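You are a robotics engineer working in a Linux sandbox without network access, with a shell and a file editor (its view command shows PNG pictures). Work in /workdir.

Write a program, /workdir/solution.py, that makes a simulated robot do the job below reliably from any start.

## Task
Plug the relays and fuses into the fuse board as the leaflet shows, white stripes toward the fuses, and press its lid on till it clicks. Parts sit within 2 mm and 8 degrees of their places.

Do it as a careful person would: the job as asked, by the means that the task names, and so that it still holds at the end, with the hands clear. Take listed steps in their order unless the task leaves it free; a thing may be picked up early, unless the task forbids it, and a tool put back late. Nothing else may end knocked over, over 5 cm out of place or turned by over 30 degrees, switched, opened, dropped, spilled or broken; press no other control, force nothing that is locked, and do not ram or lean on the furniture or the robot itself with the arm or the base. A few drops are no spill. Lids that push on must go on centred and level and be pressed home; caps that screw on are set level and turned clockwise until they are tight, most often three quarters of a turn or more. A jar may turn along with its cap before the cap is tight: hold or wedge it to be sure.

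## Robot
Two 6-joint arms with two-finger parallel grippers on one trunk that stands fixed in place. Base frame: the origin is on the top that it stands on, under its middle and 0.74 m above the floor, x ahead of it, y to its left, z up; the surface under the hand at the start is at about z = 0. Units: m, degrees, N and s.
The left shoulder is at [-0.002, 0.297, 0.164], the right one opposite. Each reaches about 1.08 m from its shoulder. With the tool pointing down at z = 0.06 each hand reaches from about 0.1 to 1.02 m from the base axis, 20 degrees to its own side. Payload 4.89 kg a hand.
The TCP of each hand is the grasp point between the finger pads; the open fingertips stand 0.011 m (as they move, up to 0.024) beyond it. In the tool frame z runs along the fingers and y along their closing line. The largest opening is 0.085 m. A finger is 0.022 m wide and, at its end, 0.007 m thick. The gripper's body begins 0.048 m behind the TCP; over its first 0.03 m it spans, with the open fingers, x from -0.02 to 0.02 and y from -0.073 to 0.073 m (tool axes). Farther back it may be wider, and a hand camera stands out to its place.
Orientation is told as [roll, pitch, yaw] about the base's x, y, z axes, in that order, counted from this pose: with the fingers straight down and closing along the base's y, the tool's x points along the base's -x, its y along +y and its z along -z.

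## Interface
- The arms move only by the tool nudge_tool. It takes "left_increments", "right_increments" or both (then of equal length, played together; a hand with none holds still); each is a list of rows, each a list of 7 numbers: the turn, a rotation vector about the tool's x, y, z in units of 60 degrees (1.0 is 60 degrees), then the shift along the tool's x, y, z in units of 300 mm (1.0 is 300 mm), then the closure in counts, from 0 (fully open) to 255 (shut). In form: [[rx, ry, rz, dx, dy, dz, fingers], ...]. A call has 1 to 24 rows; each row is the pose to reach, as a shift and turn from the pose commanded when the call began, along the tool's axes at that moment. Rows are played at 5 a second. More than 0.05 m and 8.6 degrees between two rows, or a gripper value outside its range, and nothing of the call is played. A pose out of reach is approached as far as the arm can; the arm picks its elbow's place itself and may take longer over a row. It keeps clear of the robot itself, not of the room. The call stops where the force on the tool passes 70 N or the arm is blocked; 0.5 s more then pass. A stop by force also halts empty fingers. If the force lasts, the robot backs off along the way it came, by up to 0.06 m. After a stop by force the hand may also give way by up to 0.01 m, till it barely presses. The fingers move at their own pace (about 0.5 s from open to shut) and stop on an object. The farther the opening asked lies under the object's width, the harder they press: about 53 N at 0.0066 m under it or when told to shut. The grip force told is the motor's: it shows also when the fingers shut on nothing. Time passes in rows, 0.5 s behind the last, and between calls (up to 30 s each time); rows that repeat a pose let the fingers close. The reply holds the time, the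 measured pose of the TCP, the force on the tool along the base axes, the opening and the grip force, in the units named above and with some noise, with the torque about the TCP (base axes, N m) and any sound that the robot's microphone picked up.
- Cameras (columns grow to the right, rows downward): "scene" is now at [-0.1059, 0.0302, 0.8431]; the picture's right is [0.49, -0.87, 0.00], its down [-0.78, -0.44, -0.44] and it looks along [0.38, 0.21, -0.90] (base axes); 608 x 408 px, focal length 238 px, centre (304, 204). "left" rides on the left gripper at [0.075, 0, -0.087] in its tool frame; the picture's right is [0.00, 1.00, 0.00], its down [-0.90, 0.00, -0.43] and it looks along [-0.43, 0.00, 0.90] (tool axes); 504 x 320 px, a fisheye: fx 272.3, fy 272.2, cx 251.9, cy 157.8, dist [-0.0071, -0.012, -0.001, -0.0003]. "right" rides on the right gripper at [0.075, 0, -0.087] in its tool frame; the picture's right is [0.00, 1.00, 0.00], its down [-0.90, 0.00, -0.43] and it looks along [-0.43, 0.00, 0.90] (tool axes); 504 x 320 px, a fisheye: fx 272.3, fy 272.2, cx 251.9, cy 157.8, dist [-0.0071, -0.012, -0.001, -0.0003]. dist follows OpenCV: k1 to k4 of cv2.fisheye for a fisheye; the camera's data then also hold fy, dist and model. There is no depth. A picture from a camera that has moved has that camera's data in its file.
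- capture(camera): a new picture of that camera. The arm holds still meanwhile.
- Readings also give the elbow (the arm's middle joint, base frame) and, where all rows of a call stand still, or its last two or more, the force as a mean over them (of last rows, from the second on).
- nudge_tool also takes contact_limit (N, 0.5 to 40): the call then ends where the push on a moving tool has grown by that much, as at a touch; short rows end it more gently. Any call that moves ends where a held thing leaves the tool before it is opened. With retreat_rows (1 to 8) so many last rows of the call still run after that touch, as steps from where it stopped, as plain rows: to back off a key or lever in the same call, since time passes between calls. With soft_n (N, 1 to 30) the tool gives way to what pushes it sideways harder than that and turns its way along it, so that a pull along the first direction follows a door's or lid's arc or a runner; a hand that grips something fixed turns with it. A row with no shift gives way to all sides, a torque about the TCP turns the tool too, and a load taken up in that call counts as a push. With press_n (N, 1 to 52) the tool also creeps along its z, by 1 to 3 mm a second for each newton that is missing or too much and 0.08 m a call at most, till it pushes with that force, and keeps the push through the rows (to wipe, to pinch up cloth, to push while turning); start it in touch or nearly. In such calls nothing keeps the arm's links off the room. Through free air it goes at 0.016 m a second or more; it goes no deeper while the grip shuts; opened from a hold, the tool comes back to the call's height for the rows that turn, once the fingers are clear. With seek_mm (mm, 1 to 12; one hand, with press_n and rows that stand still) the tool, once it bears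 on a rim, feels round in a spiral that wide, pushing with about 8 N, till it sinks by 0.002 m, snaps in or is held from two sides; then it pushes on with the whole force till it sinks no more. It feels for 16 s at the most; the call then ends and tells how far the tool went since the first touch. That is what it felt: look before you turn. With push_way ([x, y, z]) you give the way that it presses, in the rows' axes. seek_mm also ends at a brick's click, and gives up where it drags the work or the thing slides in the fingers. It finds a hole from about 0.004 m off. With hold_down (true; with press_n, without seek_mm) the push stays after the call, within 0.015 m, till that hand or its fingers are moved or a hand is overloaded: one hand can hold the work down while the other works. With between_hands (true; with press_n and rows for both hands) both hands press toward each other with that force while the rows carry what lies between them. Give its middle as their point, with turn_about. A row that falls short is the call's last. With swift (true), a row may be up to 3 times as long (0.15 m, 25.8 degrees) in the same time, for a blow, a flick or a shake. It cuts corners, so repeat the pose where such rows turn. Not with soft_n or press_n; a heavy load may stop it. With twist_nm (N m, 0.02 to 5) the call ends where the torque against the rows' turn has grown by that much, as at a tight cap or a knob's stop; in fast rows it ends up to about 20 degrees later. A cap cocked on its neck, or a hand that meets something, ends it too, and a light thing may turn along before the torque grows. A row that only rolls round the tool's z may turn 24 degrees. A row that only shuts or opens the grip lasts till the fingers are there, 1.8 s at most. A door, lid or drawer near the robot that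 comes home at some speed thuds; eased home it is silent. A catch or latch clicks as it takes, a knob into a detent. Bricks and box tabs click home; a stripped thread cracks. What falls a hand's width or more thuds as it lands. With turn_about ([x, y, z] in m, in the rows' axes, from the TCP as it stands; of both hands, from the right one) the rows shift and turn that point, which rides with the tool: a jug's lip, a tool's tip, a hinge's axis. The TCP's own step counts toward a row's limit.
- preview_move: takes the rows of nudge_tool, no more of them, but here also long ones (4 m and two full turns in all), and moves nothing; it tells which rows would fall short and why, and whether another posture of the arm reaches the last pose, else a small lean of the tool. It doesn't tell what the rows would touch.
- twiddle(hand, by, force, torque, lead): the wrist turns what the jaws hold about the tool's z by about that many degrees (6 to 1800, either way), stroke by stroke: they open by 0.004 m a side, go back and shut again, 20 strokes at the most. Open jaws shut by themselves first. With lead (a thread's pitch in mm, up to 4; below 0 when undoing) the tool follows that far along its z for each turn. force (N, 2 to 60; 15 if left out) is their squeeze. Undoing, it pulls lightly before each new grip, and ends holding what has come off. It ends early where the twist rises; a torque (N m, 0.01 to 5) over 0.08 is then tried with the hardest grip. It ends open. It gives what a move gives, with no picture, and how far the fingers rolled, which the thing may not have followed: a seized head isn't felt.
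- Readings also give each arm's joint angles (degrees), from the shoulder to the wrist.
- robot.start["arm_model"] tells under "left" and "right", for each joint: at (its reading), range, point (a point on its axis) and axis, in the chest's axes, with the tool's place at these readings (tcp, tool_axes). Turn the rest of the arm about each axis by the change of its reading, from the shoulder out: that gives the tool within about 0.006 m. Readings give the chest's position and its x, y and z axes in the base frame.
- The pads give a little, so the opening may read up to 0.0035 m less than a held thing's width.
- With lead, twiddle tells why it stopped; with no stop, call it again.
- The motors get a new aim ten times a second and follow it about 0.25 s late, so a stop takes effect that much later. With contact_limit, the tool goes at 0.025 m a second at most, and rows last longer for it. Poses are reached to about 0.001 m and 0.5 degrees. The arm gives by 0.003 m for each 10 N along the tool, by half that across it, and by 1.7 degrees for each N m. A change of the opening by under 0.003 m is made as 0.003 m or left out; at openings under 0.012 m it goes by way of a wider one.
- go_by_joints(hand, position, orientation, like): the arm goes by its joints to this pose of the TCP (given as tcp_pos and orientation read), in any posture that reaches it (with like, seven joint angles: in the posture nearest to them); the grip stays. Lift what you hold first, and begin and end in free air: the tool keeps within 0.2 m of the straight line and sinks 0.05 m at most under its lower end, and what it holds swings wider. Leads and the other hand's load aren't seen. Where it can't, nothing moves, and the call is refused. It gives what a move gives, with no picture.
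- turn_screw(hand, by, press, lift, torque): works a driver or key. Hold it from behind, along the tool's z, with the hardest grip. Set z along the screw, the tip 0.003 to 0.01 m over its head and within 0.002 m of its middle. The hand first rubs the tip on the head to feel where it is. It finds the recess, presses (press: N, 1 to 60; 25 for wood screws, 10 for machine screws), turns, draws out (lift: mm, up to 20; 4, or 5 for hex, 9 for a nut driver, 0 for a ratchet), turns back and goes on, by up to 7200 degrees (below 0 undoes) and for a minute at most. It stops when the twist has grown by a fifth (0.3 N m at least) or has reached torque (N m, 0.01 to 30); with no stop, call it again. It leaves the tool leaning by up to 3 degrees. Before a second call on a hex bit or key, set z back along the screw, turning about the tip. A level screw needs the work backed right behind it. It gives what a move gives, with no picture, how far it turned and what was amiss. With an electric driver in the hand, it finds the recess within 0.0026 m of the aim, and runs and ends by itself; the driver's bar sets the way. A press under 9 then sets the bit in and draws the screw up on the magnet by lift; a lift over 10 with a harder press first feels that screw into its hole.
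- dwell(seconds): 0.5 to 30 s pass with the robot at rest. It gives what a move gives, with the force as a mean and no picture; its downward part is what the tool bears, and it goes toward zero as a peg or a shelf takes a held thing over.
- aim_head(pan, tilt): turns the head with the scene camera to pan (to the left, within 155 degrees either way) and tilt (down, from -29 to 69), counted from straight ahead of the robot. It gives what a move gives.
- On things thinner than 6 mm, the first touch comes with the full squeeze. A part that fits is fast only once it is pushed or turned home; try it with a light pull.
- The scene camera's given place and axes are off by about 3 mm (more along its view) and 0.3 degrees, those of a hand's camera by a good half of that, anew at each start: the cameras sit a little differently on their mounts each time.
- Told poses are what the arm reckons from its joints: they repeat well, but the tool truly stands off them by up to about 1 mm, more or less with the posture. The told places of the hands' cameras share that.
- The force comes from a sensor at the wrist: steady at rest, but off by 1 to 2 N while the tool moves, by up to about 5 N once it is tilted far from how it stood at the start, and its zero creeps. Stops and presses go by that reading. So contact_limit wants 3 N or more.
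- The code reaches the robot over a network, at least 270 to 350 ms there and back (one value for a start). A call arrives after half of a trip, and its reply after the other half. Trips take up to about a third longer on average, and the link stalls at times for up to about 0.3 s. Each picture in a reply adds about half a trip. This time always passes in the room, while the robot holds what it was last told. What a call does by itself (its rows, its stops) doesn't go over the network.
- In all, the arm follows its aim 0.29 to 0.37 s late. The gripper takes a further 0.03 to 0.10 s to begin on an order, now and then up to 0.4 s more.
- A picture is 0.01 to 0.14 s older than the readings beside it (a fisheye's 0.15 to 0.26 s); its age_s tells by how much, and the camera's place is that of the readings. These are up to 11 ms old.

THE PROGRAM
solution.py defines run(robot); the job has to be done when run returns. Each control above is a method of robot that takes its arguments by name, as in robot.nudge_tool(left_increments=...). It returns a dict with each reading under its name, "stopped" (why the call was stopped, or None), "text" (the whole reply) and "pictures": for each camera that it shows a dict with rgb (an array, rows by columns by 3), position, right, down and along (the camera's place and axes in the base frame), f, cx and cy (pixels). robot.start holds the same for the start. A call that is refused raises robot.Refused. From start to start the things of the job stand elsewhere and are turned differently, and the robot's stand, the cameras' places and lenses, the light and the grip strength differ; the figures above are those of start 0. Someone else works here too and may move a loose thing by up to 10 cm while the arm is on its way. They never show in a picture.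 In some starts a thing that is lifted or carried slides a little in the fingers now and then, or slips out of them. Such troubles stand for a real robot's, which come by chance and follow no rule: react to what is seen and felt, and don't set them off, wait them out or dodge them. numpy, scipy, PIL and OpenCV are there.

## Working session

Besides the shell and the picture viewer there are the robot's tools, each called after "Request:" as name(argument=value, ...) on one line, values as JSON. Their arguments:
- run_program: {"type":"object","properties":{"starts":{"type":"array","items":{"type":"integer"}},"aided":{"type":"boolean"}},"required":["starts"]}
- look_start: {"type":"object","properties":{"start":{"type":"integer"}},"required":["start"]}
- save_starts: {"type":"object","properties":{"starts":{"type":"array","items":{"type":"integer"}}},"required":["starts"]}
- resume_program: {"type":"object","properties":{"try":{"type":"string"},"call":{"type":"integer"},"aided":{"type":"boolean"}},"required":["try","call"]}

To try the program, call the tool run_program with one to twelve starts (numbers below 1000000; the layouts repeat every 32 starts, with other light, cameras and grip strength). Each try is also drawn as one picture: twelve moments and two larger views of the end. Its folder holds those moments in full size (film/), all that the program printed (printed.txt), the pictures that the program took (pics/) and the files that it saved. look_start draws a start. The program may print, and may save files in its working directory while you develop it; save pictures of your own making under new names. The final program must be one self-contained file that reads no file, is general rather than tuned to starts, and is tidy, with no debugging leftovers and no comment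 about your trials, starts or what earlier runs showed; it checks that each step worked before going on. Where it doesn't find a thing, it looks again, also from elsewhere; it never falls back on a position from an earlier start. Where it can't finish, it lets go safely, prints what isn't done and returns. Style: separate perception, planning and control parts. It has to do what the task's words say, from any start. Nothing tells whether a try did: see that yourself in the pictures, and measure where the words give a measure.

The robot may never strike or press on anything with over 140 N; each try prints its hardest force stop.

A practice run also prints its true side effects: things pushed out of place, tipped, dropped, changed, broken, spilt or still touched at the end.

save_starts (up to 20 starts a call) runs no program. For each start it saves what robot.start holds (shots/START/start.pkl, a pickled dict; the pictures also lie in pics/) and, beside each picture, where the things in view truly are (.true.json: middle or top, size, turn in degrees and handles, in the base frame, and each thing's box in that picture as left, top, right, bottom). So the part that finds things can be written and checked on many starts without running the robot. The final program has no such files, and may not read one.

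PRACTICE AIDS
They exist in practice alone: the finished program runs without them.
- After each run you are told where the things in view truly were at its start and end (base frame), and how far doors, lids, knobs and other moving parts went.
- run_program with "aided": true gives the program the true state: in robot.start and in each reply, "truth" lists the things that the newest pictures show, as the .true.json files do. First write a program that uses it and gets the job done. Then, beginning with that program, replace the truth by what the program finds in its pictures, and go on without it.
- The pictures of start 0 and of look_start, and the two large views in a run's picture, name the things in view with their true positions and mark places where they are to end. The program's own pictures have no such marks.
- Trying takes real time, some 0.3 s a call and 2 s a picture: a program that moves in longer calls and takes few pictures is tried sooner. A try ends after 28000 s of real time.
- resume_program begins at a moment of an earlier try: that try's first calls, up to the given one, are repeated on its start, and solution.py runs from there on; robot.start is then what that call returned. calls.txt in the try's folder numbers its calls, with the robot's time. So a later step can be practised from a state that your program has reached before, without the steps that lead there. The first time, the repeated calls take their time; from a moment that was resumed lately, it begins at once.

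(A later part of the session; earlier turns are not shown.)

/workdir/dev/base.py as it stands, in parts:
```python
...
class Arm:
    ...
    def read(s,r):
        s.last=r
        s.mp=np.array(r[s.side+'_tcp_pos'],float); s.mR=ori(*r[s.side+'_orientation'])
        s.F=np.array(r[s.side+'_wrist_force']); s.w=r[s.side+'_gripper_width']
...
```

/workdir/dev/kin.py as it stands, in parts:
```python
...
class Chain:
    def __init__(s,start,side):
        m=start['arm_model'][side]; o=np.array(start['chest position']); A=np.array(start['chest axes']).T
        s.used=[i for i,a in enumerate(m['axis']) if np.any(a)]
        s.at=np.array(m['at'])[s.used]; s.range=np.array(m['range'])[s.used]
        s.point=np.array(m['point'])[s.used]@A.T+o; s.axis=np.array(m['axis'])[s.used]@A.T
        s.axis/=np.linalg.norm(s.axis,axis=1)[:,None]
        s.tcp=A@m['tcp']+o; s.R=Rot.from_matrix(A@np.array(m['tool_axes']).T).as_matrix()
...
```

Request:
resume_program(try="runs/008_start1", call=51, aided=true)

```text
start 1: the program ran to its end; ended at 325 s after 162 calls; force stops 0; side effects: none; picture: runs/009_start1/film.png
truly, at the start (base frame, m): large blue fuse middle [0.207, -0.232, 0.022], turned -83.0 degrees; large yellow fuse middle [0.262, -0.187, 0.022], turned -83.0 degrees; large red fuse middle [0.198, -0.157, 0.022], turned -83.0 degrees; large green fuse middle [0.271, -0.262, 0.022], turned -83.0 degrees; large orange fuse middle [0.202, -0.194, 0.022], turned -83.0 degrees; small yellow fuse middle [0.267, -0.225, 0.021], turned -83.0 degrees; small red fuse middle [0.212, -0.27, 0.021], turned -83.0 degrees; small blue fuse middle [0.257, -0.149, 0.021], turned -83.0 degrees; black relay middle [0.01, 0.169, 0.026], turned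 -87.0 degrees; grey relay middle [0.067, 0.232, 0.026], turned -87.0 degrees; green relay middle [0.007, 0.229, 0.026], turned -87.0 degrees; black relay middle [0.07, 0.172, 0.026], turned -87.0 degrees; clear lid middle [0.212, 0.261, 0.032], turned -68.0 degrees; fuse board leaflet middle [0.463, -0.025, 0.133], turned -103.0 degrees; fuse block middle [0.235, -0.209, 0.009], turned -83.0 degrees
truly, at the end (base frame, m): large blue fuse middle [0.207, -0.233, 0.022], turned -83.0 degrees; large yellow fuse middle [0.262, -0.187, 0.022], turned -83.0 degrees; large red fuse middle [0.198, -0.157, 0.022], turned -83.0 degrees; large green fuse middle [0.271, -0.263, 0.022], turned -83.0 degrees; large orange fuse middle [0.202, -0.195, 0.022], turned -83.0 degrees; small yellow fuse middle [0.266, -0.225, 0.021], turned -83.0 degrees; small red fuse middle [0.212, -0.27, 0.021], turned -83.0 degrees; small blue fuse middle [0.257, -0.15, 0.021], turned -83.0 degrees; black relay middle [0.01, 0.169, 0.026], turned -87.0 degrees; grey relay middle [0.067, 0.232, 0.026], turned -87.0 degrees; green relay middle [0.007, 0.229, 0.026], turned -87.0 degrees; black relay middle [0.07, 0.172, 0.026], turned -87.0 degrees; clear lid middle [0.212, 0.261, 0.032], turned -68.0 degrees; relay block middle [0.039, 0.2, 0.009], turned -87.0 degrees; scrap tray middle [0.225, 0.595, 0.015], turned -90.0 degrees; fuse board leaflet middle [0.463, -0.025, 0.133], turned -103.0 degrees
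.7, 67.6] | 
164.4 left [0.2672, -0.2248, 0.058] [-0.1, 0.3, 7.0] F [-0.2, 0.0, -0.1] w 0.0052 57.5 q [60.7, 33.9, 0.0, 89.6, 123.5, 89.7, 67.6] | 
STOPPED left stopped in row 1 (left hand): the force on the tool changed by as much as was asked; the commanded pose now lies on the row's line, as far along as the tool got
179.9 left [0.2667, -0.225, 0.0423] [0.1, -0.2, 7.0] F [0.2, -0.3, 0.7] w 0.0052 56.7 q [60.9, 35.2, 0.0, 90.2, 125.3, 90.2, 67.9] | stopped in row 1 (left hand): the force on the tool changed by as much as was asked; the commanded pose now lies on the row's line, as far along as the tool got
182.0 left [0.2667, -0.2249, 0.0422] [0.1, -0.2, 7.0] F [0.0, 0.3, 0.0] w 0.0168 0.1 q [60.9, 35.2, 0.0, 90.2, 125.3, 90.2, 67.9] | 
189.2 left [0.1223, 0.1296, 0.7023] [-0.2, 0.0, 0.4] F [0.2, -0.2, -0.5] w 0.0168 0.1 q [50.9, -0.4, 0.0, 25.5, 25.3, 89.9, 51.3] | 
191.4 left [-0.074, 0.1545, 0.7022] [-0.1, -0.1, 0.4] F [0.6, -0.2, 0.0] w 0.0168 0.1 q [90.1, -0.1, 0.0, 25.2, 25.2, 90.1, 90.5] | 
193.5 right [0.1281, -0.1303, 0.7022] [0.1, 0.2, 0.0] F [-0.4, -0.4, 0.9] w 0.0853 0.0 q [49.8, 0.0, 0.0, 24.9, 24.9, 89.8, 49.8] | 
197.3 right [0.2688, 0.0383, 0.2789] [0.0, 0.1, 0.0] F [-0.9, 0.7, 0.1] w 0.0853 0.1 q [50.0, -0.1, 0.0, 100.1, 100.0, 89.9, 50.0] | 
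0 0.0853 0.1
50 0.068 0.0
100 0.052 0.0
150 0.0352 0.1
180 0.0252 0.1
200 0.018 0.1
210 0.0152 0.0
220 0.012 0.2
230 0.0084 0.1
255 0.0 43.7
281.5 right [0.0671, 0.2312, 0.0423] [0.1, 0.0, 2.9] F [-0.4, -0.4, 0.2] w 0.0404 0.1 q [77.5, 32.2, 0.0, 95.4, 127.7, 90.0, 74.6] | 
285.6 right [0.0671, 0.2312, 0.0426] [0.1, 0.0, 2.9] F [-0.5, -0.6, 0.8] w 0.0281 59.6 q [77.5, 32.2, 0.0, 95.4, 127.7, 90.0, 74.6] | 
289.2 right [0.0671, 0.2316, 0.0467] [0.1, 0.0, 2.9] F [-0.5, 0.1, -0.3] w 0.0281 59.5 q [77.5, 31.9, 0.0, 95.2, 127.2, 90.0, 74.6] | 
290.7 right [0.0671, 0.2314, 0.0504] [0.1, 0.0, 2.9] F [-0.7, -0.1, -0.4] w 0.0281 59.7 q [77.5, 31.6, 0.0, 95.0, 126.7, 90.0, 74.6] | 
292.2 right [0.0669, 0.2314, 0.0542] [0.1, 0.0, 2.9] F [-0.6, -0.5, -0.4] w 0.0281 60.0 q [77.5, 31.3, 0.0, 94.9, 126.2, 90.0, 74.6] | 
293.8 right [0.067, 0.2313, 0.0581] [0.1, 0.0, 2.9] F [-0.6, -0.2, 0.0] w 0.0281 59.8 q [77.5, 30.9, 0.0, 94.7, 125.7, 90.0, 74.6] | 
308.9 right [0.0668, 0.2319, 0.0428] [0.1, 0.1, 2.7] F [-0.6, 0.2, 0.0] w 0.0281 59.9 q [77.5, 32.2, 0.0, 95.3, 127.6, 89.9, 74.8] | 
311.0 right [0.0668, 0.2319, 0.0429] [0.1, 0.1, 3.2] F [-0.7, 0.4, 0.3] w 0.0404 0.0 q [77.5, 32.2, 0.0, 95.3, 127.6, 89.9, 74.3] |
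```

```bash
cd /workdir/runs/009_start1; head -22 printed.txt | sed 's/ q \[[^]]*\]//' | cut -c1-200; cat > /workdir/dev/mont.py <<'E'
import sys,cv2,numpy as np
# usage: mont.py out cols scale crop(x0,y0,x1,y1|-) gain files...
out,cols,sc,crop,gain=sys.argv[1],int(sys.argv[2]),float(sys.argv[3]),sys.argv[4],float(sys.argv[5])
ims=[]
for f in sys.argv[6:]:
    im=cv2.imread(f)
    if im.shape[1]==504: im=im[::-1,::-1]
    if crop!='-':
        x0,y0,x1,y1=map(int,crop.split(',')); im=im[y0:y1,x0:x1]
    im=(255*(im/255.)**(1/gain)).astype(np.uint8)
    im=cv2.resize(im,None,fx=sc,fy=sc,interpolation=cv2.INTER_CUBIC)
    if ims and im.shape!=ims[0].shape: im=cv2.resize(im,ims[0].shape[1::-1])
    cv2.putText(im,'/'.join(f.split('/')[-2:])[-30:],(3,14),0,0.45,(0,255,255),1); ims.append(im)
while len(ims)%cols: ims.append(ims[0]*0)
cv2.imwrite(out,np.vstack([np.hstack(ims[i:i+cols]) for i in range(0,len(ims),cols)]))
E
python3 /workdir/dev/mont.py /workdir/tmp/a.png 4 2.0 132,20,372,240 1.4 lo_b.png lo_d.png lo_f.png lo_g.png sy_b.png sy_d.png sy_f.png sy_g.png gr_b.png gr_d.png gr_f.png gr_g.png; python3 /workdir/dev/mont.py /workdir/tmp/b.png 3 1.2 - 1.2 fblock.png rblock.png lo_a.png lid0.png lid1.png lid2.png
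```

```text
['large blue fuse', 'large yellow fuse', 'large red fuse', 'large green fuse', 'large orange fuse', 'small yellow fuse', 'small red fuse', 'small blue fuse', 'black relay', 'grey relay', 'green relay'
STOPPED left stopped in row 1 (left hand): the force on the tool changed by as much as was asked; the commanded pose now lies on the row's line, as far along as the tool got
108.0 left [0.2025, -0.1935, 0.042] [0.1, 0.1, 7.0] F [-0.8, 0.4, 0.4] w 0.0208 0.1 | stopped in row 1 (left hand): the force on the tool changed by as much as was asked; the commanded pose now lies o
112.1 left [0.2025, -0.1935, 0.0421] [0.1, 0.2, 7.0] F [0.0, 0.0, -0.1] w 0.0088 59.9 | 
115.7 left [0.2024, -0.1936, 0.046] [0.2, 0.2, 7.0] F [-0.3, -0.1, -0.3] w 0.0088 59.0 | 
117.2 left [0.2024, -0.1936, 0.0502] [0.2, 0.2, 7.0] F [-0.6, -0.1, -0.8] w 0.0088 59.6 | 
118.7 left [0.2024, -0.1936, 0.0541] [0.1, 0.2, 7.0] F [-0.5, -0.7, -0.8] w 0.0088 60.0 | 
120.3 left [0.2022, -0.1934, 0.058] [0.1, 0.2, 7.0] F [-0.2, -0.2, -0.3] w 0.0088 60.1 | 
STOPPED left stopped in row 1 (left hand): the force on the tool changed by as much as was asked; the commanded pose now lies on the row's line, as far along as the tool got
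135.1 left [0.2019, -0.1942, 0.0424] [-0.1, -0.2, 7.0] F [-0.3, -0.6, 0.7] w 0.0088 59.6 | stopped in row 1 (left hand): the force on the tool changed by as much as was asked; the commanded pose now l
137.3 left [0.2019, -0.1942, 0.0423] [-0.1, -0.2, 7.0] F [-0.3, -0.6, 0.7] w 0.0216 0.0 | 
STOPPED left stopped in row 1 (left hand): the force on the tool changed by as much as was asked; the commanded pose now lies on the row's line, as far along as the tool got
152.2 left [0.2674, -0.2252, 0.0421] [0.0, 0.3, 7.0] F [-0.6, -0.5, 1.0] w 0.0176 0.0 | stopped in row 1 (left hand): the force on the tool changed by as much as was asked; the commanded pose now lies
156.3 left [0.2665, -0.225, 0.0423] [-0.1, 0.3, 7.0] F [-0.1, -0.2, 0.7] w 0.0052 56.5 | 
159.8 left [0.2665, -0.2248, 0.0461] [-0.1, 0.3, 7.0] F [0.4, -0.6, -0.5] w 0.0052 56.9 | 
161.3 left [0.2664, -0.2251, 0.0503] [-0.1, 0.3, 7.0] F [-0.5, -0.6, -0.7] w 0.0052 56.7 | 
162.8 left [0.2672, -0.2249, 0.054] [-0.1, 0.3, 7.0] F [-0.2, -0.2, -0.5] w 0.0052 57.1 | 
164.4 left [0.2672, -0.2248, 0.058] [-0.1, 0.3, 7.0] F [-0.2, 0.0, -0.1] w 0.0052 57.5 | 
STOPPED left stopped in row 1 (left hand): the force on the tool changed by as much as was asked; the commanded pose now lies on the row's line, as far along as the tool got
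179.9 left [0.2667, -0.225, 0.0423] [0.1, -0.2, 7.0] F [0.2, -0.3, 0.7] w 0.0052 56.7 | stopped in row 1 (left hand): the force on the tool changed by as much as was asked; the commanded pose now lies
182.0 left [0.2667, -0.2249, 0.0422] [0.1, -0.2, 7.0] F [0.0, 0.3, 0.0] w 0.0168 0.1 | 
189.2 left [0.1223, 0.1296, 0.7023] [-0.2, 0.0, 0.4] F [0.2, -0.2, -0.5] w 0.0168 0.1 | 
```

View /workdir/tmp/a.png

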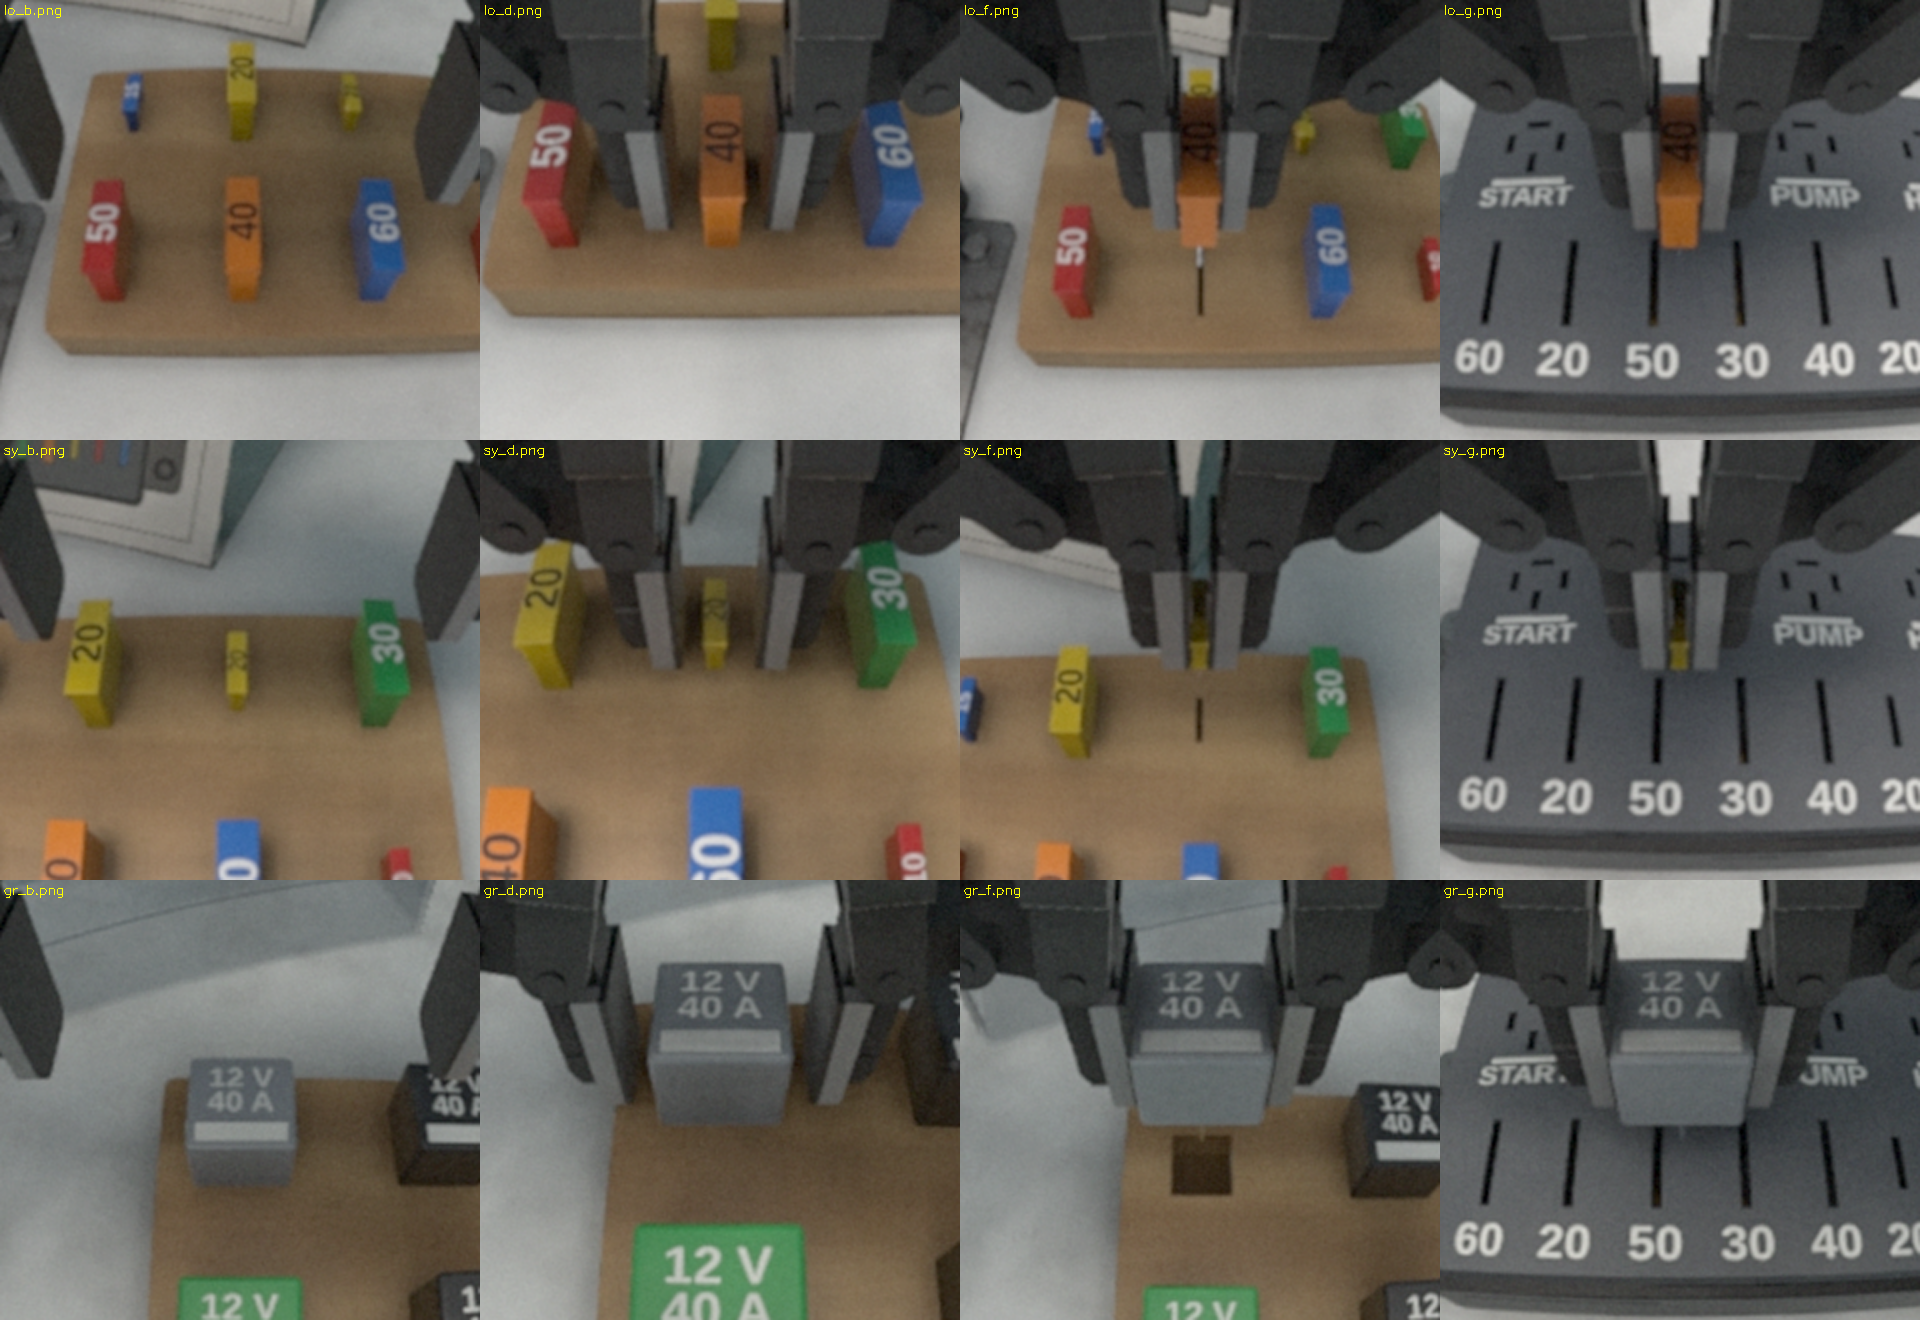

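View /workdir/tmp/b.png

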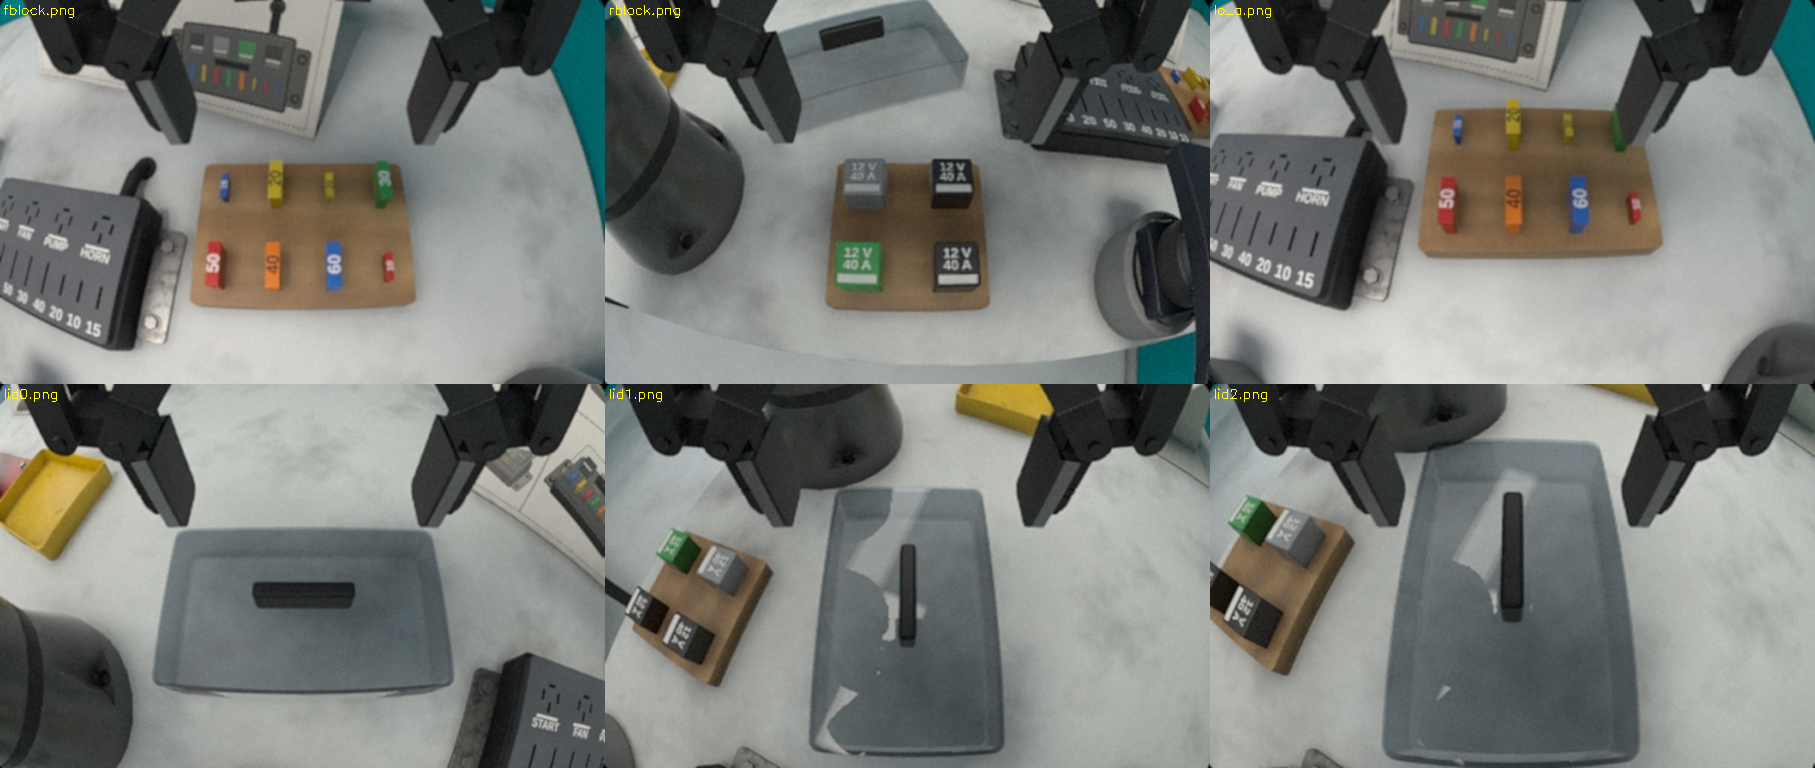

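```bash
cd /workdir; mkdir -p src; cat > src/10_geometry.py <<'E'
# ----------------------------------------------------------------------------
# Geometry: a pose is a 4 x 4 matrix, lengths are in metres, angles in degrees
# ----------------------------------------------------------------------------

MM = 0.001
UP = np.array([0.0, 0.0, 1.0])
FINGERS_DOWN = np.diag([-1.0, 1.0, -1.0])


def pose_of(place=(0, 0, 0), axes=None):
    pose = np.eye(4)
    pose[:3, 3] = place
    if axes is not None:
        pose[:3, :3] = axes
    return pose


def shifted(x=0.0, y=0.0, z=0.0):
    return pose_of((x, y, z))


def turned(x=0.0, y=0.0, z=0.0):
    """The pose turned by this rotation vector."""
    return pose_of(axes=cv2.Rodrigues(np.radians([x, y, z]))[0])


def stepped(step):
    """The pose for six numbers: a shift and a rotation vector."""
    pose = turned(*step[3:6])
    pose[:3, 3] = step[:3]
    return pose


def inverse(pose):
    return pose_of(-pose[:3, :3].T @ pose[:3, 3], pose[:3, :3].T)


def carry(pose, points):
    return np.asarray(points) @ pose[:3, :3].T + pose[:3, 3]


def step_between(a, b):
    """The shift and rotation vector from pose a to pose b, in a's axes."""
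    change = inverse(a) @ b
    return np.r_[change[:3, 3], Rotation.from_matrix(change[:3, :3]).as_rotvec(degrees=True)]


def gap_between(a, b):
    """The distance and the angle between two poses."""
    step = step_between(a, b)
    return np.linalg.norm(step[:3]), np.linalg.norm(step[3:])


def level_pose(x, y, z, yaw):
    return shifted(x, y, z) @ turned(z=yaw)


def yaw_of(pose):
    return np.degrees(np.arctan2(pose[1, 0] - pose[0, 1], pose[0, 0] + pose[1, 1]))


def tilt_of(pose):
    return np.degrees(np.arccos(np.clip(pose[2, 2], -1, 1)))


def unit(vectors):
    return vectors / np.maximum(np.linalg.norm(vectors, axis=-1, keepdims=True), 1e-12)


def corners_of(low, high):
    return np.array(list(itertools.product(*zip(low, high))), float)


E
cat > src/00_head.py <<'E'
"""Plugs the relays and fuses into the fuse board and presses its lid on."""

import itertools
from dataclasses import dataclass, field

import cv2
import numpy as np
from scipy import ndimage
from scipy.spatial.transform import Rotation

E
cat > src/30_fit.py <<'E'
# ----------------------------------------------------------------------------
# Perception: pictures, and fitting the edges of a model to them
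# ----------------------------------------------------------------------------

class View:
    """One picture, with its camera's lens and pose."""

    def __init__(self, picture, correction=np.eye(4)):
        self.rgb = picture["rgb"].astype(np.float32)
        axes = np.column_stack([picture["right"], picture["down"], picture["along"]])
        self.told = pose_of(picture["position"], Rotation.from_matrix(axes).as_matrix())
        self.pose = self.told @ correction
        self.focal = np.array([picture["f"], picture.get("fy", picture["f"])])
        self.centre = np.array([picture["cx"], picture["cy"]])
        self.bend = np.r_[picture["dist"][::-1], 1.0] if picture.get("model") == "fisheye" else None
        self.screens = []

    def lens(self, points):
        """Pixels of points that are given in the camera's axes."""
        if self.bend is None:
            return self.centre + self.focal * points[..., :2] / np.maximum(points[..., 2:], 1e-6)
        radius = np.maximum(np.linalg.norm(points[..., :2], axis=-1, keepdims=True), 1e-9)
        angle = np.arctan2(radius, points[..., 2:])
        return self.centre + self.focal * points[..., :2] * angle * np.polyval(self.bend, angle ** 2) / radius

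    def pixels(self, points):
        return self.lens(carry(inverse(self.pose), points))

    def rays(self, pixels):
        flat = (np.asarray(pixels, float) - self.centre) / self.focal
        depth = np.ones_like(flat[..., :1])
        if self.bend is not None:
            bent = np.maximum(np.linalg.norm(flat, axis=-1, keepdims=True), 1e-9)
            angle = bent
            for _ in range(6):
                angle = bent / np.polyval(self.bend, angle ** 2)
            flat, depth = flat * np.sin(angle) / bent, np.cos(angle)
        return unit(np.concatenate([flat, depth], -1)) @ self.pose[:3, :3].T

    def on_level(self, pixels, height):
        """Where the rays of these pixels meet the level plane at this height."""
        rays, eye = self.rays(pixels), self.pose[:3, 3]
        return eye + rays * (height - eye[2]) / np.minimum(rays[..., 2:], -1e-3)

    def inside(self, pixels, margin=2):
        size = np.array(self.rgb.shape[1::-1])
        return np.all((pixels >= margin) & (pixels <= size - 1 - margin), axis=-1)

    def sample(self, pixels, image=None):
        image = self.rgb if image is None else image
        maps = pixels.reshape(len(pixels), -1, 2).astype(np.float32)
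        values = cv2.remap(image, maps, None, cv2.INTER_CUBIC, borderMode=cv2.BORDER_REPLICATE)
        return values.reshape(pixels.shape[:-1] + image.shape[2:])

    def in_sight(self, points):
        """Which points lie in the picture and behind none of the known boxes."""
        free = self.inside(self.pixels(points))
        for pose, low, high in self.screens:
            free &= ~meets_box(carry(inverse(pose), self.pose[:3, 3]), carry(inverse(pose), points), low, high)
        return free


def meets_box(eye, points, low, high):
    """Which of the lines from the eye to the points pass through the box."""
    way = points - eye
    way = np.where(np.abs(way) < 1e-9, 1e-9, way)
    a, b = (low - eye) / way, (high - eye) / way
    enter, leave = np.minimum(a, b).max(-1), np.maximum(a, b).min(-1)
    return (enter < leave) & (enter < 1) & (leave > 0)


@dataclass
class Edges:
    """Points along a model's edges. Brightness, where known, rises along `brighter`."""
    point: np.ndarray
    along: np.ndarray
    brighter: np.ndarray

    def __add__(self, other):
        return Edges(*(np.vstack(pair) for pair in zip(vars(self).values(), vars(other).values())))

    def where(self, keep):
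        return Edges(self.point[keep], self.along[keep], self.brighter[keep])

    def at(self, pose):
        return Edges(carry(pose, self.point), self.along @ pose[:3, :3].T, self.brighter @ pose[:3, :3].T)


NO_EDGES = Edges(*np.zeros((3, 0, 3)))


def line_edges(a, b, pitch, spare, brighter=(0, 0, 0)):
    """Edge points from a to b, leaving out `spare` at both ends."""
    a, b = np.asarray(a, float), np.asarray(b, float)
    length = np.linalg.norm(b - a)
    count = max(1, round((length - 2 * spare) / pitch))
    steps = spare + (length - 2 * spare) * (np.arange(count) + 0.5) / count
    along = np.tile((b - a) / length, (count, 1))
    return Edges(a + steps[:, None] * along, along, np.tile(np.asarray(brighter, float), (count, 1)))


def patch_edges(x, y, length, width, shade, z=0.0, pitch=1.5 * MM):
    """The outline of a level rectangle that is brighter (shade 1) or darker (-1) than its surround."""
    edges, middle = NO_EDGES, np.array([x, y, z])
    half_x, half_y = np.array([length / 2, 0, 0]), np.array([0, width / 2, 0])
    for out, side in ((half_x, half_y), (-half_x, half_y), (half_y, half_x), (-half_y, half_x)):
        edges += line_edges(middle + out - side, middle + out + side, pitch, 0.7 * MM, -shade * unit(out))
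    return edges


@dataclass
class Matches:
    """Model points, and the lines in the picture on which they were found."""
    point: np.ndarray
    pixel: np.ndarray
    normal: np.ndarray
    weight: np.ndarray


def match_edges(view, edges, pose, reach):
    """Seeks each edge point across its edge, up to `reach` pixels from where the pose puts it."""
    edges = edges.where(view.in_sight(carry(pose, edges.point)))
    if not len(edges.point):
        return Matches(edges.point, np.zeros((0, 2)), np.zeros((0, 2)), np.zeros(0))
    placed = edges.at(pose)
    pixel = view.pixels(placed.point)
    tangent = unit(view.pixels(placed.point + MM * placed.along) - pixel)
    normal = tangent[:, ::-1] * [1, -1]
    sign = np.sign(np.round(((view.pixels(placed.point + MM * placed.brighter) - pixel) * normal).sum(1), 6))
    offsets = np.arange(-reach - 2.5, reach + 2.6, 0.5)
    across = pixel[:, None] + offsets[:, None] * normal[:, None]
    profile = sum(view.sample(across + k * tangent[:, None]) for k in (-1, 0, 1)) / 3
    slope = ndimage.gaussian_filter1d(profile, 1.2, axis=1, order=1)[:, 4:-4] * 2
    offsets = offsets[4:-4]
    strength = np.where(sign[:, None] == 0, np.sqrt((slope ** 2).mean(2)), sign[:, None] * slope[..., 1:].mean(2))
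    peak = (strength[:, 1:-1] >= strength[:, :-2]) & (strength[:, 1:-1] > strength[:, 2:])
    score = peak * np.sqrt(np.maximum(strength[:, 1:-1], 0)) * np.exp(-0.7 * (offsets[1:-1] / reach) ** 2)
    rows, best = np.arange(len(pixel)), score.argmax(1) + 1
    before, top, after = (strength[rows, best + k] for k in (-1, 0, 1))
    found = offsets[best] + 0.25 * np.clip((before - after) / np.minimum(before - 2 * top + after, -1e-6), -1, 1)
    weight = (score.max(1) > 0) * top ** 2 / (top ** 2 + 4.0 ** 2)
    return Matches(edges.point, pixel + found[:, None] * normal, normal, weight)


@dataclass
class Fit:
    step: np.ndarray
    support: float
    count: int
    pose: np.ndarray = None


def fit_step(views, model, seen_as, spread, reaches):
    """Finds the step, of about this spread, that best lays a model's edges on those in the views.

    model(eye) gives the edges that show from that point of the model's frame, and seen_as(step)
    the model's pose in each view's camera. Support is the share of the edges that was found.
    """
    spread, step = np.asarray(spread, float), np.zeros(len(spread))

    def misses(step):
        return np.concatenate([((view.lens(carry(pose, m.point)) - m.pixel) * m.normal).sum(1)
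                               for view, pose, m in zip(views, seen_as(step), matches)])

    for reach in reaches:
        matches = [match_edges(view, model(inverse(pose)[:3, 3]), view.pose @ pose, reach)
                   for view, pose in zip(views, seen_as(step))]
        weight = np.concatenate([m.weight for m in matches])
        for tolerance in (reach, reach / 2, reach / 4, reach / 4):
            miss = misses(step)
            slopes = np.column_stack([(misses(step + 0.01 * row) - miss) / 0.01 for row in np.diag(spread)])
            weighted = slopes.T * weight / (1 + (miss / tolerance) ** 2) ** 2
            step = step - spread * np.linalg.solve(weighted @ slopes + np.eye(len(step)), weighted @ miss + step / spread)
    found = (np.abs(misses(step)) < 0.8) & (weight > 0.2)
    return Fit(step, found.sum() / max(len(found), 1), int(found.sum()))


def fit_pose(views, model, pose, spread, reaches=(5, 3, 2, 1.5)):
    """Refines the pose of a thing that stood still while the views were taken."""
    fit = fit_step(views, model, lambda step: [inverse(view.pose) @ pose @ stepped(step) for view in views],
                   spread, reaches)
    fit.pose = pose @ stepped(fit.step)
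    return fit


E
cat > dev/lib.py <<'E'
import glob,pickle,sys,os
_src=''.join(open(f).read() for f in sorted(glob.glob('/workdir/src/*.py')))
exec(compile(_src,'all','exec'))
np.set_printoptions(precision=3,suppress=True,linewidth=170)
def load(p): return pickle.load(open(p,'rb'))
def pic(p):
    d=load(p if p.endswith('.pkl') else p+'.pkl'); return list(d['pictures'].values())[0]
def draw(view,edges,pose,sc=4,box=None,gain=1.3):
    e=edges.where(view.in_sight(carry(pose,edges.point))); px=view.pixels(carry(pose,e.point))
    if box is None:
        lo=np.maximum(px.min(0).astype(int)-15,0); hi=px.max(0).astype(int)+15
    else: lo,hi=np.array(box[:2]),np.array(box[2:])
    im=(255*(view.rgb[lo[1]:hi[1],lo[0]:hi[0],::-1]/255)**(1/gain)).astype(np.uint8)
    im=cv2.resize(im,None,fx=sc,fy=sc,interpolation=cv2.INTER_CUBIC)
    for p in ((px-lo+0.5)*sc-0.5): cv2.circle(im,(int(round(p[0]*16)),int(round(p[1]*16))),14,(255,0,255),-1,cv2.LINE_AA,4)
    return im[::-1,::-1].copy() if view.bend is not None else im
def sheet(ims,cols,path,size=None):
    h=max(i.shape[0] for i in ims); w=max(i.shape[1] for i in ims)
    if size: w,h=size; ims=[cv2.resize(i,None,fx=min(w/i.shape[1],h/i.shape[0])*.999,fy=min(w/i.shape[1],h/i.shape[0])*.999,interpolation=cv2.INTER_AREA) for i in ims]
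    ims=[np.pad(i,((0,h-i.shape[0]),(0,w-i.shape[1]),(0,0))) for i in ims]
    while len(ims)%cols: ims.append(ims[0]*0)
    cv2.imwrite(path,np.vstack([np.hstack(ims[i:i+cols]) for i in range(0,len(ims),cols)]))
E
cat > dev/ba.py <<'E'
exec(open('/workdir/dev/lib.py').read())
def feats(g):
    F=[]
    for y in (66,22,-22,-66):
        F+=[(g['rx']+g['t'],y,g['sw'],g['rl'],-1),(g['rx'],y+g['s'],g['rl'],g['sw'],-1),(g['rx'],y-g['s'],g['rl'],g['sw'],-1),(g['rx']-g['b'],y,g['rl'],g['sw'],-1),(g['bar'],y,g['bw'],g['bl'],1)]
    for y in (72,49,26,3,-20): F.append((g['fx'],y,g['ll'],g['sw'],-1))
    for y in (-41,-60,-79): F.append((g['fx'],y,g['sl'],g['sw'],-1))
    return F
g=dict(rx=26,t=8.3,s=8.5,b=8.3,sw=2.3,rl=7.8,bar=10,bw=2.5,bl=24,fx=-24,ll=25.7,sl=16.2)
F=feats(g)
E_=[patch_edges(x*MM,y*MM,l*MM,w*MM,s) for x,y,l,w,s in F]
ALL=sum(E_,NO_EDGES)
res={}
for side,d in (('left','008'),('right','009')):
    V=[View(pic(f'runs/{d}_start1/board_{side}{i}')) for i in range(8)]
    P0=level_pose(0.183,0.0008,0.040,0)
    fits=[]
    for v in V:
        best=max((fit_pose([v],lambda e:ALL,P0@shifted(dx,dy),[.003,.003,.002,.3,.3,1],(5,3,2,1.5)) for dx in(-.003,0,.003) for dy in (-.003,0,.003)),key=lambda f:f.support)
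        f=fit_pose([v],lambda e:ALL,best.pose,[.003,.003,.003,1,1,1],(2,1.5,1.5)); fits.append(f)
        print(side,step_between(np.eye(4),f.pose)*[1e3,1e3,1e3,1,1,1],round(f.support,2),f.count)
    # joint
    seen=lambda s:[inverse(v.told@stepped(s[6:]))@P0@stepped(s[:6]) for v in V]
    f=fit_step(V,lambda e:ALL,seen,[.005,.005,1e-5,.3,.3,2,.002,.002,.002,.3,.3,.3],(6,4,3,2,1.5))
    print('joint',f.step*np.tile([1e3,1e3,1e3,1,1,1],2),f.support)
    P=P0@stepped(f.step[:6])
    per=[]
    for v in V:
        v.pose=v.told@stepped(f.step[6:]); q=fit_pose([v],lambda e:ALL,P,[.003,.003,.003,1,1,1],(2,1.5,1.5))
        print('   ',q.step*[1e3,1e3,1e3,1,1,1],round(q.support,2))
        row=[]
        for e,ft in zip(E_,F):
            m=match_edges(v,e,q.pose,2)
            loc=carry(inverse(q.pose),v.on_level(m.pixel,carry(q.pose,[[ft[0]*MM,ft[1]*MM,0]])[0,2]))
            c=m.point-[ft[0]*MM,ft[1]*MM,0]; r=[]
            for ax,hs in ((0,ft[2]),(1,ft[3])):
                for sg in (1,-1):
                    k=(np.abs(c[:,ax]-sg*hs*MM/2)<1e-6)&(m.weight>.3); r.append(np.median((loc-m.point)[k,ax])*1e3 if k.any() else np.nan)
            row.append([(r[0]+r[1])/2,(r[2]+r[3])/2,r[0]-r[1],r[2]-r[3]])
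        per.append(row)
    res[side]=np.nanmedian(per,0)
for ft,a,b in zip(F,res['left'],res['right']): print(np.array(ft),a.round(2),b.round(2))
E
python3 dev/ba.py
```

```text
left [182.859   0.81   39.834   0.306   0.251  -0.108] 0.96 503
left [182.838   0.872  39.969   0.264   0.377  -0.083] 0.98 513
left [182.806   0.627  39.764   0.215   0.169  -0.119] 0.9 473
left [182.846   0.887  40.076   0.297   0.224  -0.115] 0.91 476
left [182.109   1.624  39.959   0.083   0.21   -0.122] 0.98 515
left [182.258  -0.356  39.638   0.161   0.126  -0.125] 0.99 519
left [180.984  -0.216  39.541   0.078  -0.384  -0.019] 1.0 524
left [180.469   0.586  39.65   -0.016  -0.185  -0.08 ] 0.99 519
joint [-1.359 -0.06   0.     0.237  0.105  0.025 -0.058 -1.377 -0.51  -0.131  0.007 -0.137] 0.9632633587786259
    [ 0.262 -0.068 -0.186  0.053  0.114  0.004] 0.97
    [ 0.119  0.068 -0.013 -0.02   0.159  0.021] 0.98
    [ 0.077 -0.113 -0.161 -0.076 -0.048 -0.018] 0.9
    [-0.062  0.15   0.077  0.009  0.003 -0.011] 0.91
    [-0.03  -0.061 -0.023 -0.047  0.029 -0.01 ] 0.98
    [ 0.033 -0.174 -0.302 -0.195  0.004 -0.018] 0.99
    [-0.15   0.005 -0.397 -0.216 -0.358  0.078] 1.0
    [-0.101 -0.019 -0.308 -0.197 -0.151  0.019] 0.99
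right [180.499  -1.915  43.124   0.026   0.269  -0.027] 0.98 511
right [180.65   -1.604  43.138  -0.054   0.256  -0.113] 0.98 516
right [180.778  -1.684  43.129  -0.112   0.068  -0.154] 0.89 466
right [180.821  -1.549  43.036  -0.056   0.048  -0.112] 0.9 474
right [179.948  -1.393  42.719  -0.139   0.313  -0.107] 0.97 510
right [181.22   -1.229  42.76    0.158  -0.026  -0.061] 0.99 520
right [181.37   -0.107  43.143   0.222  -0.168  -0.145] 1.0 523
right [180.697   0.206  43.008   0.217   0.128  -0.078] 0.99 520
joint [-2.41  -1.536  0.     0.105  0.052 -0.009  0.376 -1.805  2.798 -0.133  0.188 -0.012] 0.9553912213740458
    [-0.013 -0.091 -0.052  0.07   0.117  0.069] 0.98
    [ 0.02   0.09  -0.012  0.005  0.084 -0.014] 0.98
    [ 0.11  -0.105 -0.114 -0.053 -0.103 -0.055] 0.89
    [ 0.024  0.031  0.023  0.004 -0.121 -0.011] 0.9
    [ 0.177 -0.121 -0.383 -0.259  0.074 -0.007] 0.98
    [-0.23  -0.04  -0.352  0.231 -0.008  0.035] 0.99
    [-0.036  0.116  0.015  0.145 -0.023 -0.045] 1.0
    [ 0.064 -0.021 -0.122 -0.035  0.201  0.018] 0.99
[34.3 66.   2.3  7.8 -1. ] [-0.37  0.01  0.19 -0.05] [-0.31 -0.    0.17  0.17]
[26.  74.5  7.8  2.3 -1. ] [-0.08 -0.07 -0.06  0.08] [-0.08 -0.03  0.11  0.17]
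[26.  57.5  7.8  2.3 -1. ] [-0.05  0.13 -0.03  0.05] [-0.04  0.16  0.06  0.1 ]
[17.7 66.   7.8  2.3 -1. ] [ 0.01  0.04 -0.12  0.06] [-0.01  0.05  0.05  0.14]
[10.  66.   2.5 24.   1. ] [ 0.08  0.12 -0.22 -0.39] [ 0.09  0.12 -0.23 -0.35]
[34.3 22.   2.3  7.8 -1. ] [-0.35 -0.01  0.06 -0.03] [-0.29 -0.01  0.12 -0.07]
[26.  30.5  7.8  2.3 -1. ] [-0.06 -0.16 -0.08  0.05] [-0.03 -0.09 -0.06  0.03]
[26.  13.5  7.8  2.3 -1. ] [-0.07  0.04 -0.25  0.02] [-0.04  0.12  0.01  0.05]
[17.7 22.   7.8  2.3 -1. ] [-0.05 -0.01 -0.15  0.04] [ 0.04  0.03 -0.12  0.07]
[10.  22.   2.5 24.   1. ] [ 0.09  0.01 -0.18 -0.38] [ 0.06  0.1  -0.2  -0.54]
[ 34.3 -22.    2.3   7.8  -1. ] [-0.35 -0.03  0.07 -0.14] [-0.32  0.05  0.12 -0.05]
[ 26.  -13.5   7.8   2.3  -1. ] [-0.08 -0.12 -0.17 -0.01] [-0.07 -0.09 -0.1  -0.  ]
[ 26.  -30.5   7.8   2.3  -1. ] [-0.06  0.06 -0.08  0.13] [0.03 0.07 0.03 0.02]
[ 17.7 -22.    7.8   2.3  -1. ] [ 0.04 -0.03 -0.22  0.02] [-0.01  0.02 -0.16  0.12]
[ 10.  -22.    2.5  24.    1. ] [ 0.11 -0.14 -0.3  -0.51] [ 0.11  0.03 -0.27 -0.61]
[ 34.3 -66.    2.3   7.8  -1. ] [-0.32 -0.09  0.17 -0.19] [-0.34 -0.07  0.15  0.11]
[ 26.  -57.5   7.8   2.3  -1. ] [-0.01 -0.14 -0.21  0.12] [-0.04 -0.16  0.08  0.07]
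[ 26.  -74.5   7.8   2.3  -1. ] [-0.06  0.06 -0.05  0.21] [-0.09  0.04 -0.03  0.15]
[ 17.7 -66.    7.8   2.3  -1. ] [-0.05 -0.05 -0.17  0.14] [-0.06 -0.05  0.02  0.15]
[ 10.  -66.    2.5  24.    1. ] [ 0.11 -0.16 -0.22 -0.37] [ 0.11 -0.07 -0.27 -0.58]
[-24.   72.   25.7   2.3  -1. ] [-0.14 -0.02  0.24  0.03] [-0.16  0.    0.27  0.09]
[-24.   49.   25.7   2.3  -1. ] [-0.19 -0.02  0.23  0.05] [-0.09 -0.02  0.26  0.03]
[-24.   26.   25.7   2.3  -1. ] [-0.21  0.02  0.16 -0.02] [-0.13  0.02  0.25 -0.  ]
[-24.    3.   25.7   2.3  -1. ] [-0.15 -0.    0.15  0.01] [-0.1  -0.01  0.21  0.1 ]
[-24.  -20.   25.7   2.3  -1. ] [-0.16 -0.02  0.16 -0.02] [-0.09 -0.03  0.34  0.03]
[-24.  -41.   16.2   2.3  -1. ] [-0.19  0.03 -0.14 -0.04] [-0.11 -0.    0.03 -0.01]
[-24.  -60.   16.2   2.3  -1. ] [-0.18  0.05 -0.12  0.09] [-0.12  0.03 -0.07  0.1 ]
[-24.  -79.   16.2   2.3  -1. ] [-0.19  0.01 -0.2   0.2 ] [-0.08  0.01 -0.11  0.17]
```

```bash
cd /workdir; cat > dev/geo.py <<'E'
exec(open('/workdir/dev/lib.py').read())
FIX={'left':stepped([-.058e-3,-1.377e-3,-.51e-3,-.131,.007,-.137]),'right':stepped([.376e-3,-1.805e-3,2.798e-3,-.133,.188,-.012])}
BP={'left':level_pose(.183-.001359,.0008-.00006,.04,0.025),'right':level_pose(.183-.00241,.0008-.001536,.04,-0.009)}
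def V(name,side,d='009'): return View(pic(f'runs/{d}_start1/{name}'),FIX[side])
def plane(v,pose,x0,x1,y0,y1,res,grid=5,gain=1.4):
    X,Y=np.meshgrid(np.arange(x1,x0,-res),np.arange(y1,y0,-res),indexing='ij')
    im=np.clip(v.sample(v.pixels(carry(pose,np.stack([X,Y,0*X],-1)*MM))),0,255)[:,:,::-1]
    im=(255*(im/255)**(1/gain)).astype(np.uint8).copy()
    for x in np.arange(np.ceil(x0/grid)*grid,x1,grid):
        for y in np.arange(np.ceil(y0/grid)*grid,y1,grid):
            cv2.circle(im,(int(round((y1-y)/res)),int(round((x1-x)/res))),2 if x==0 or y==0 else 1,(0,0,255),-1)
    return im
if __name__=='__main__':
    a=plane(V('board_right0','right'),BP['right'],-75,110,-125,125,0.25,10)
    b=plane(V('board_right7','right'),BP['right'],-75,110,-125,125,0.25,10)
    c=plane(V('board_right6','right'),BP['right'],-75,110,-125,125,0.25,10)
    d=plane(V('board_left6','left','008'),BP['left'],-75,110,-125,125,0.25,10)
    sheet([a,b,c,d],2,'tmp/a.png')
E
python3 dev/geo.py; cd runs/009_start1;  python3 /workdir/dev/mont.py /workdir/tmp/b.png 4 5.0 202,50,302,175 1.5 lo_f.png sy_f.png gr_f.png gr_g.png lo_c.png sy_c.png gr_c.png fing_right255.png
```

```text
(no output)
```

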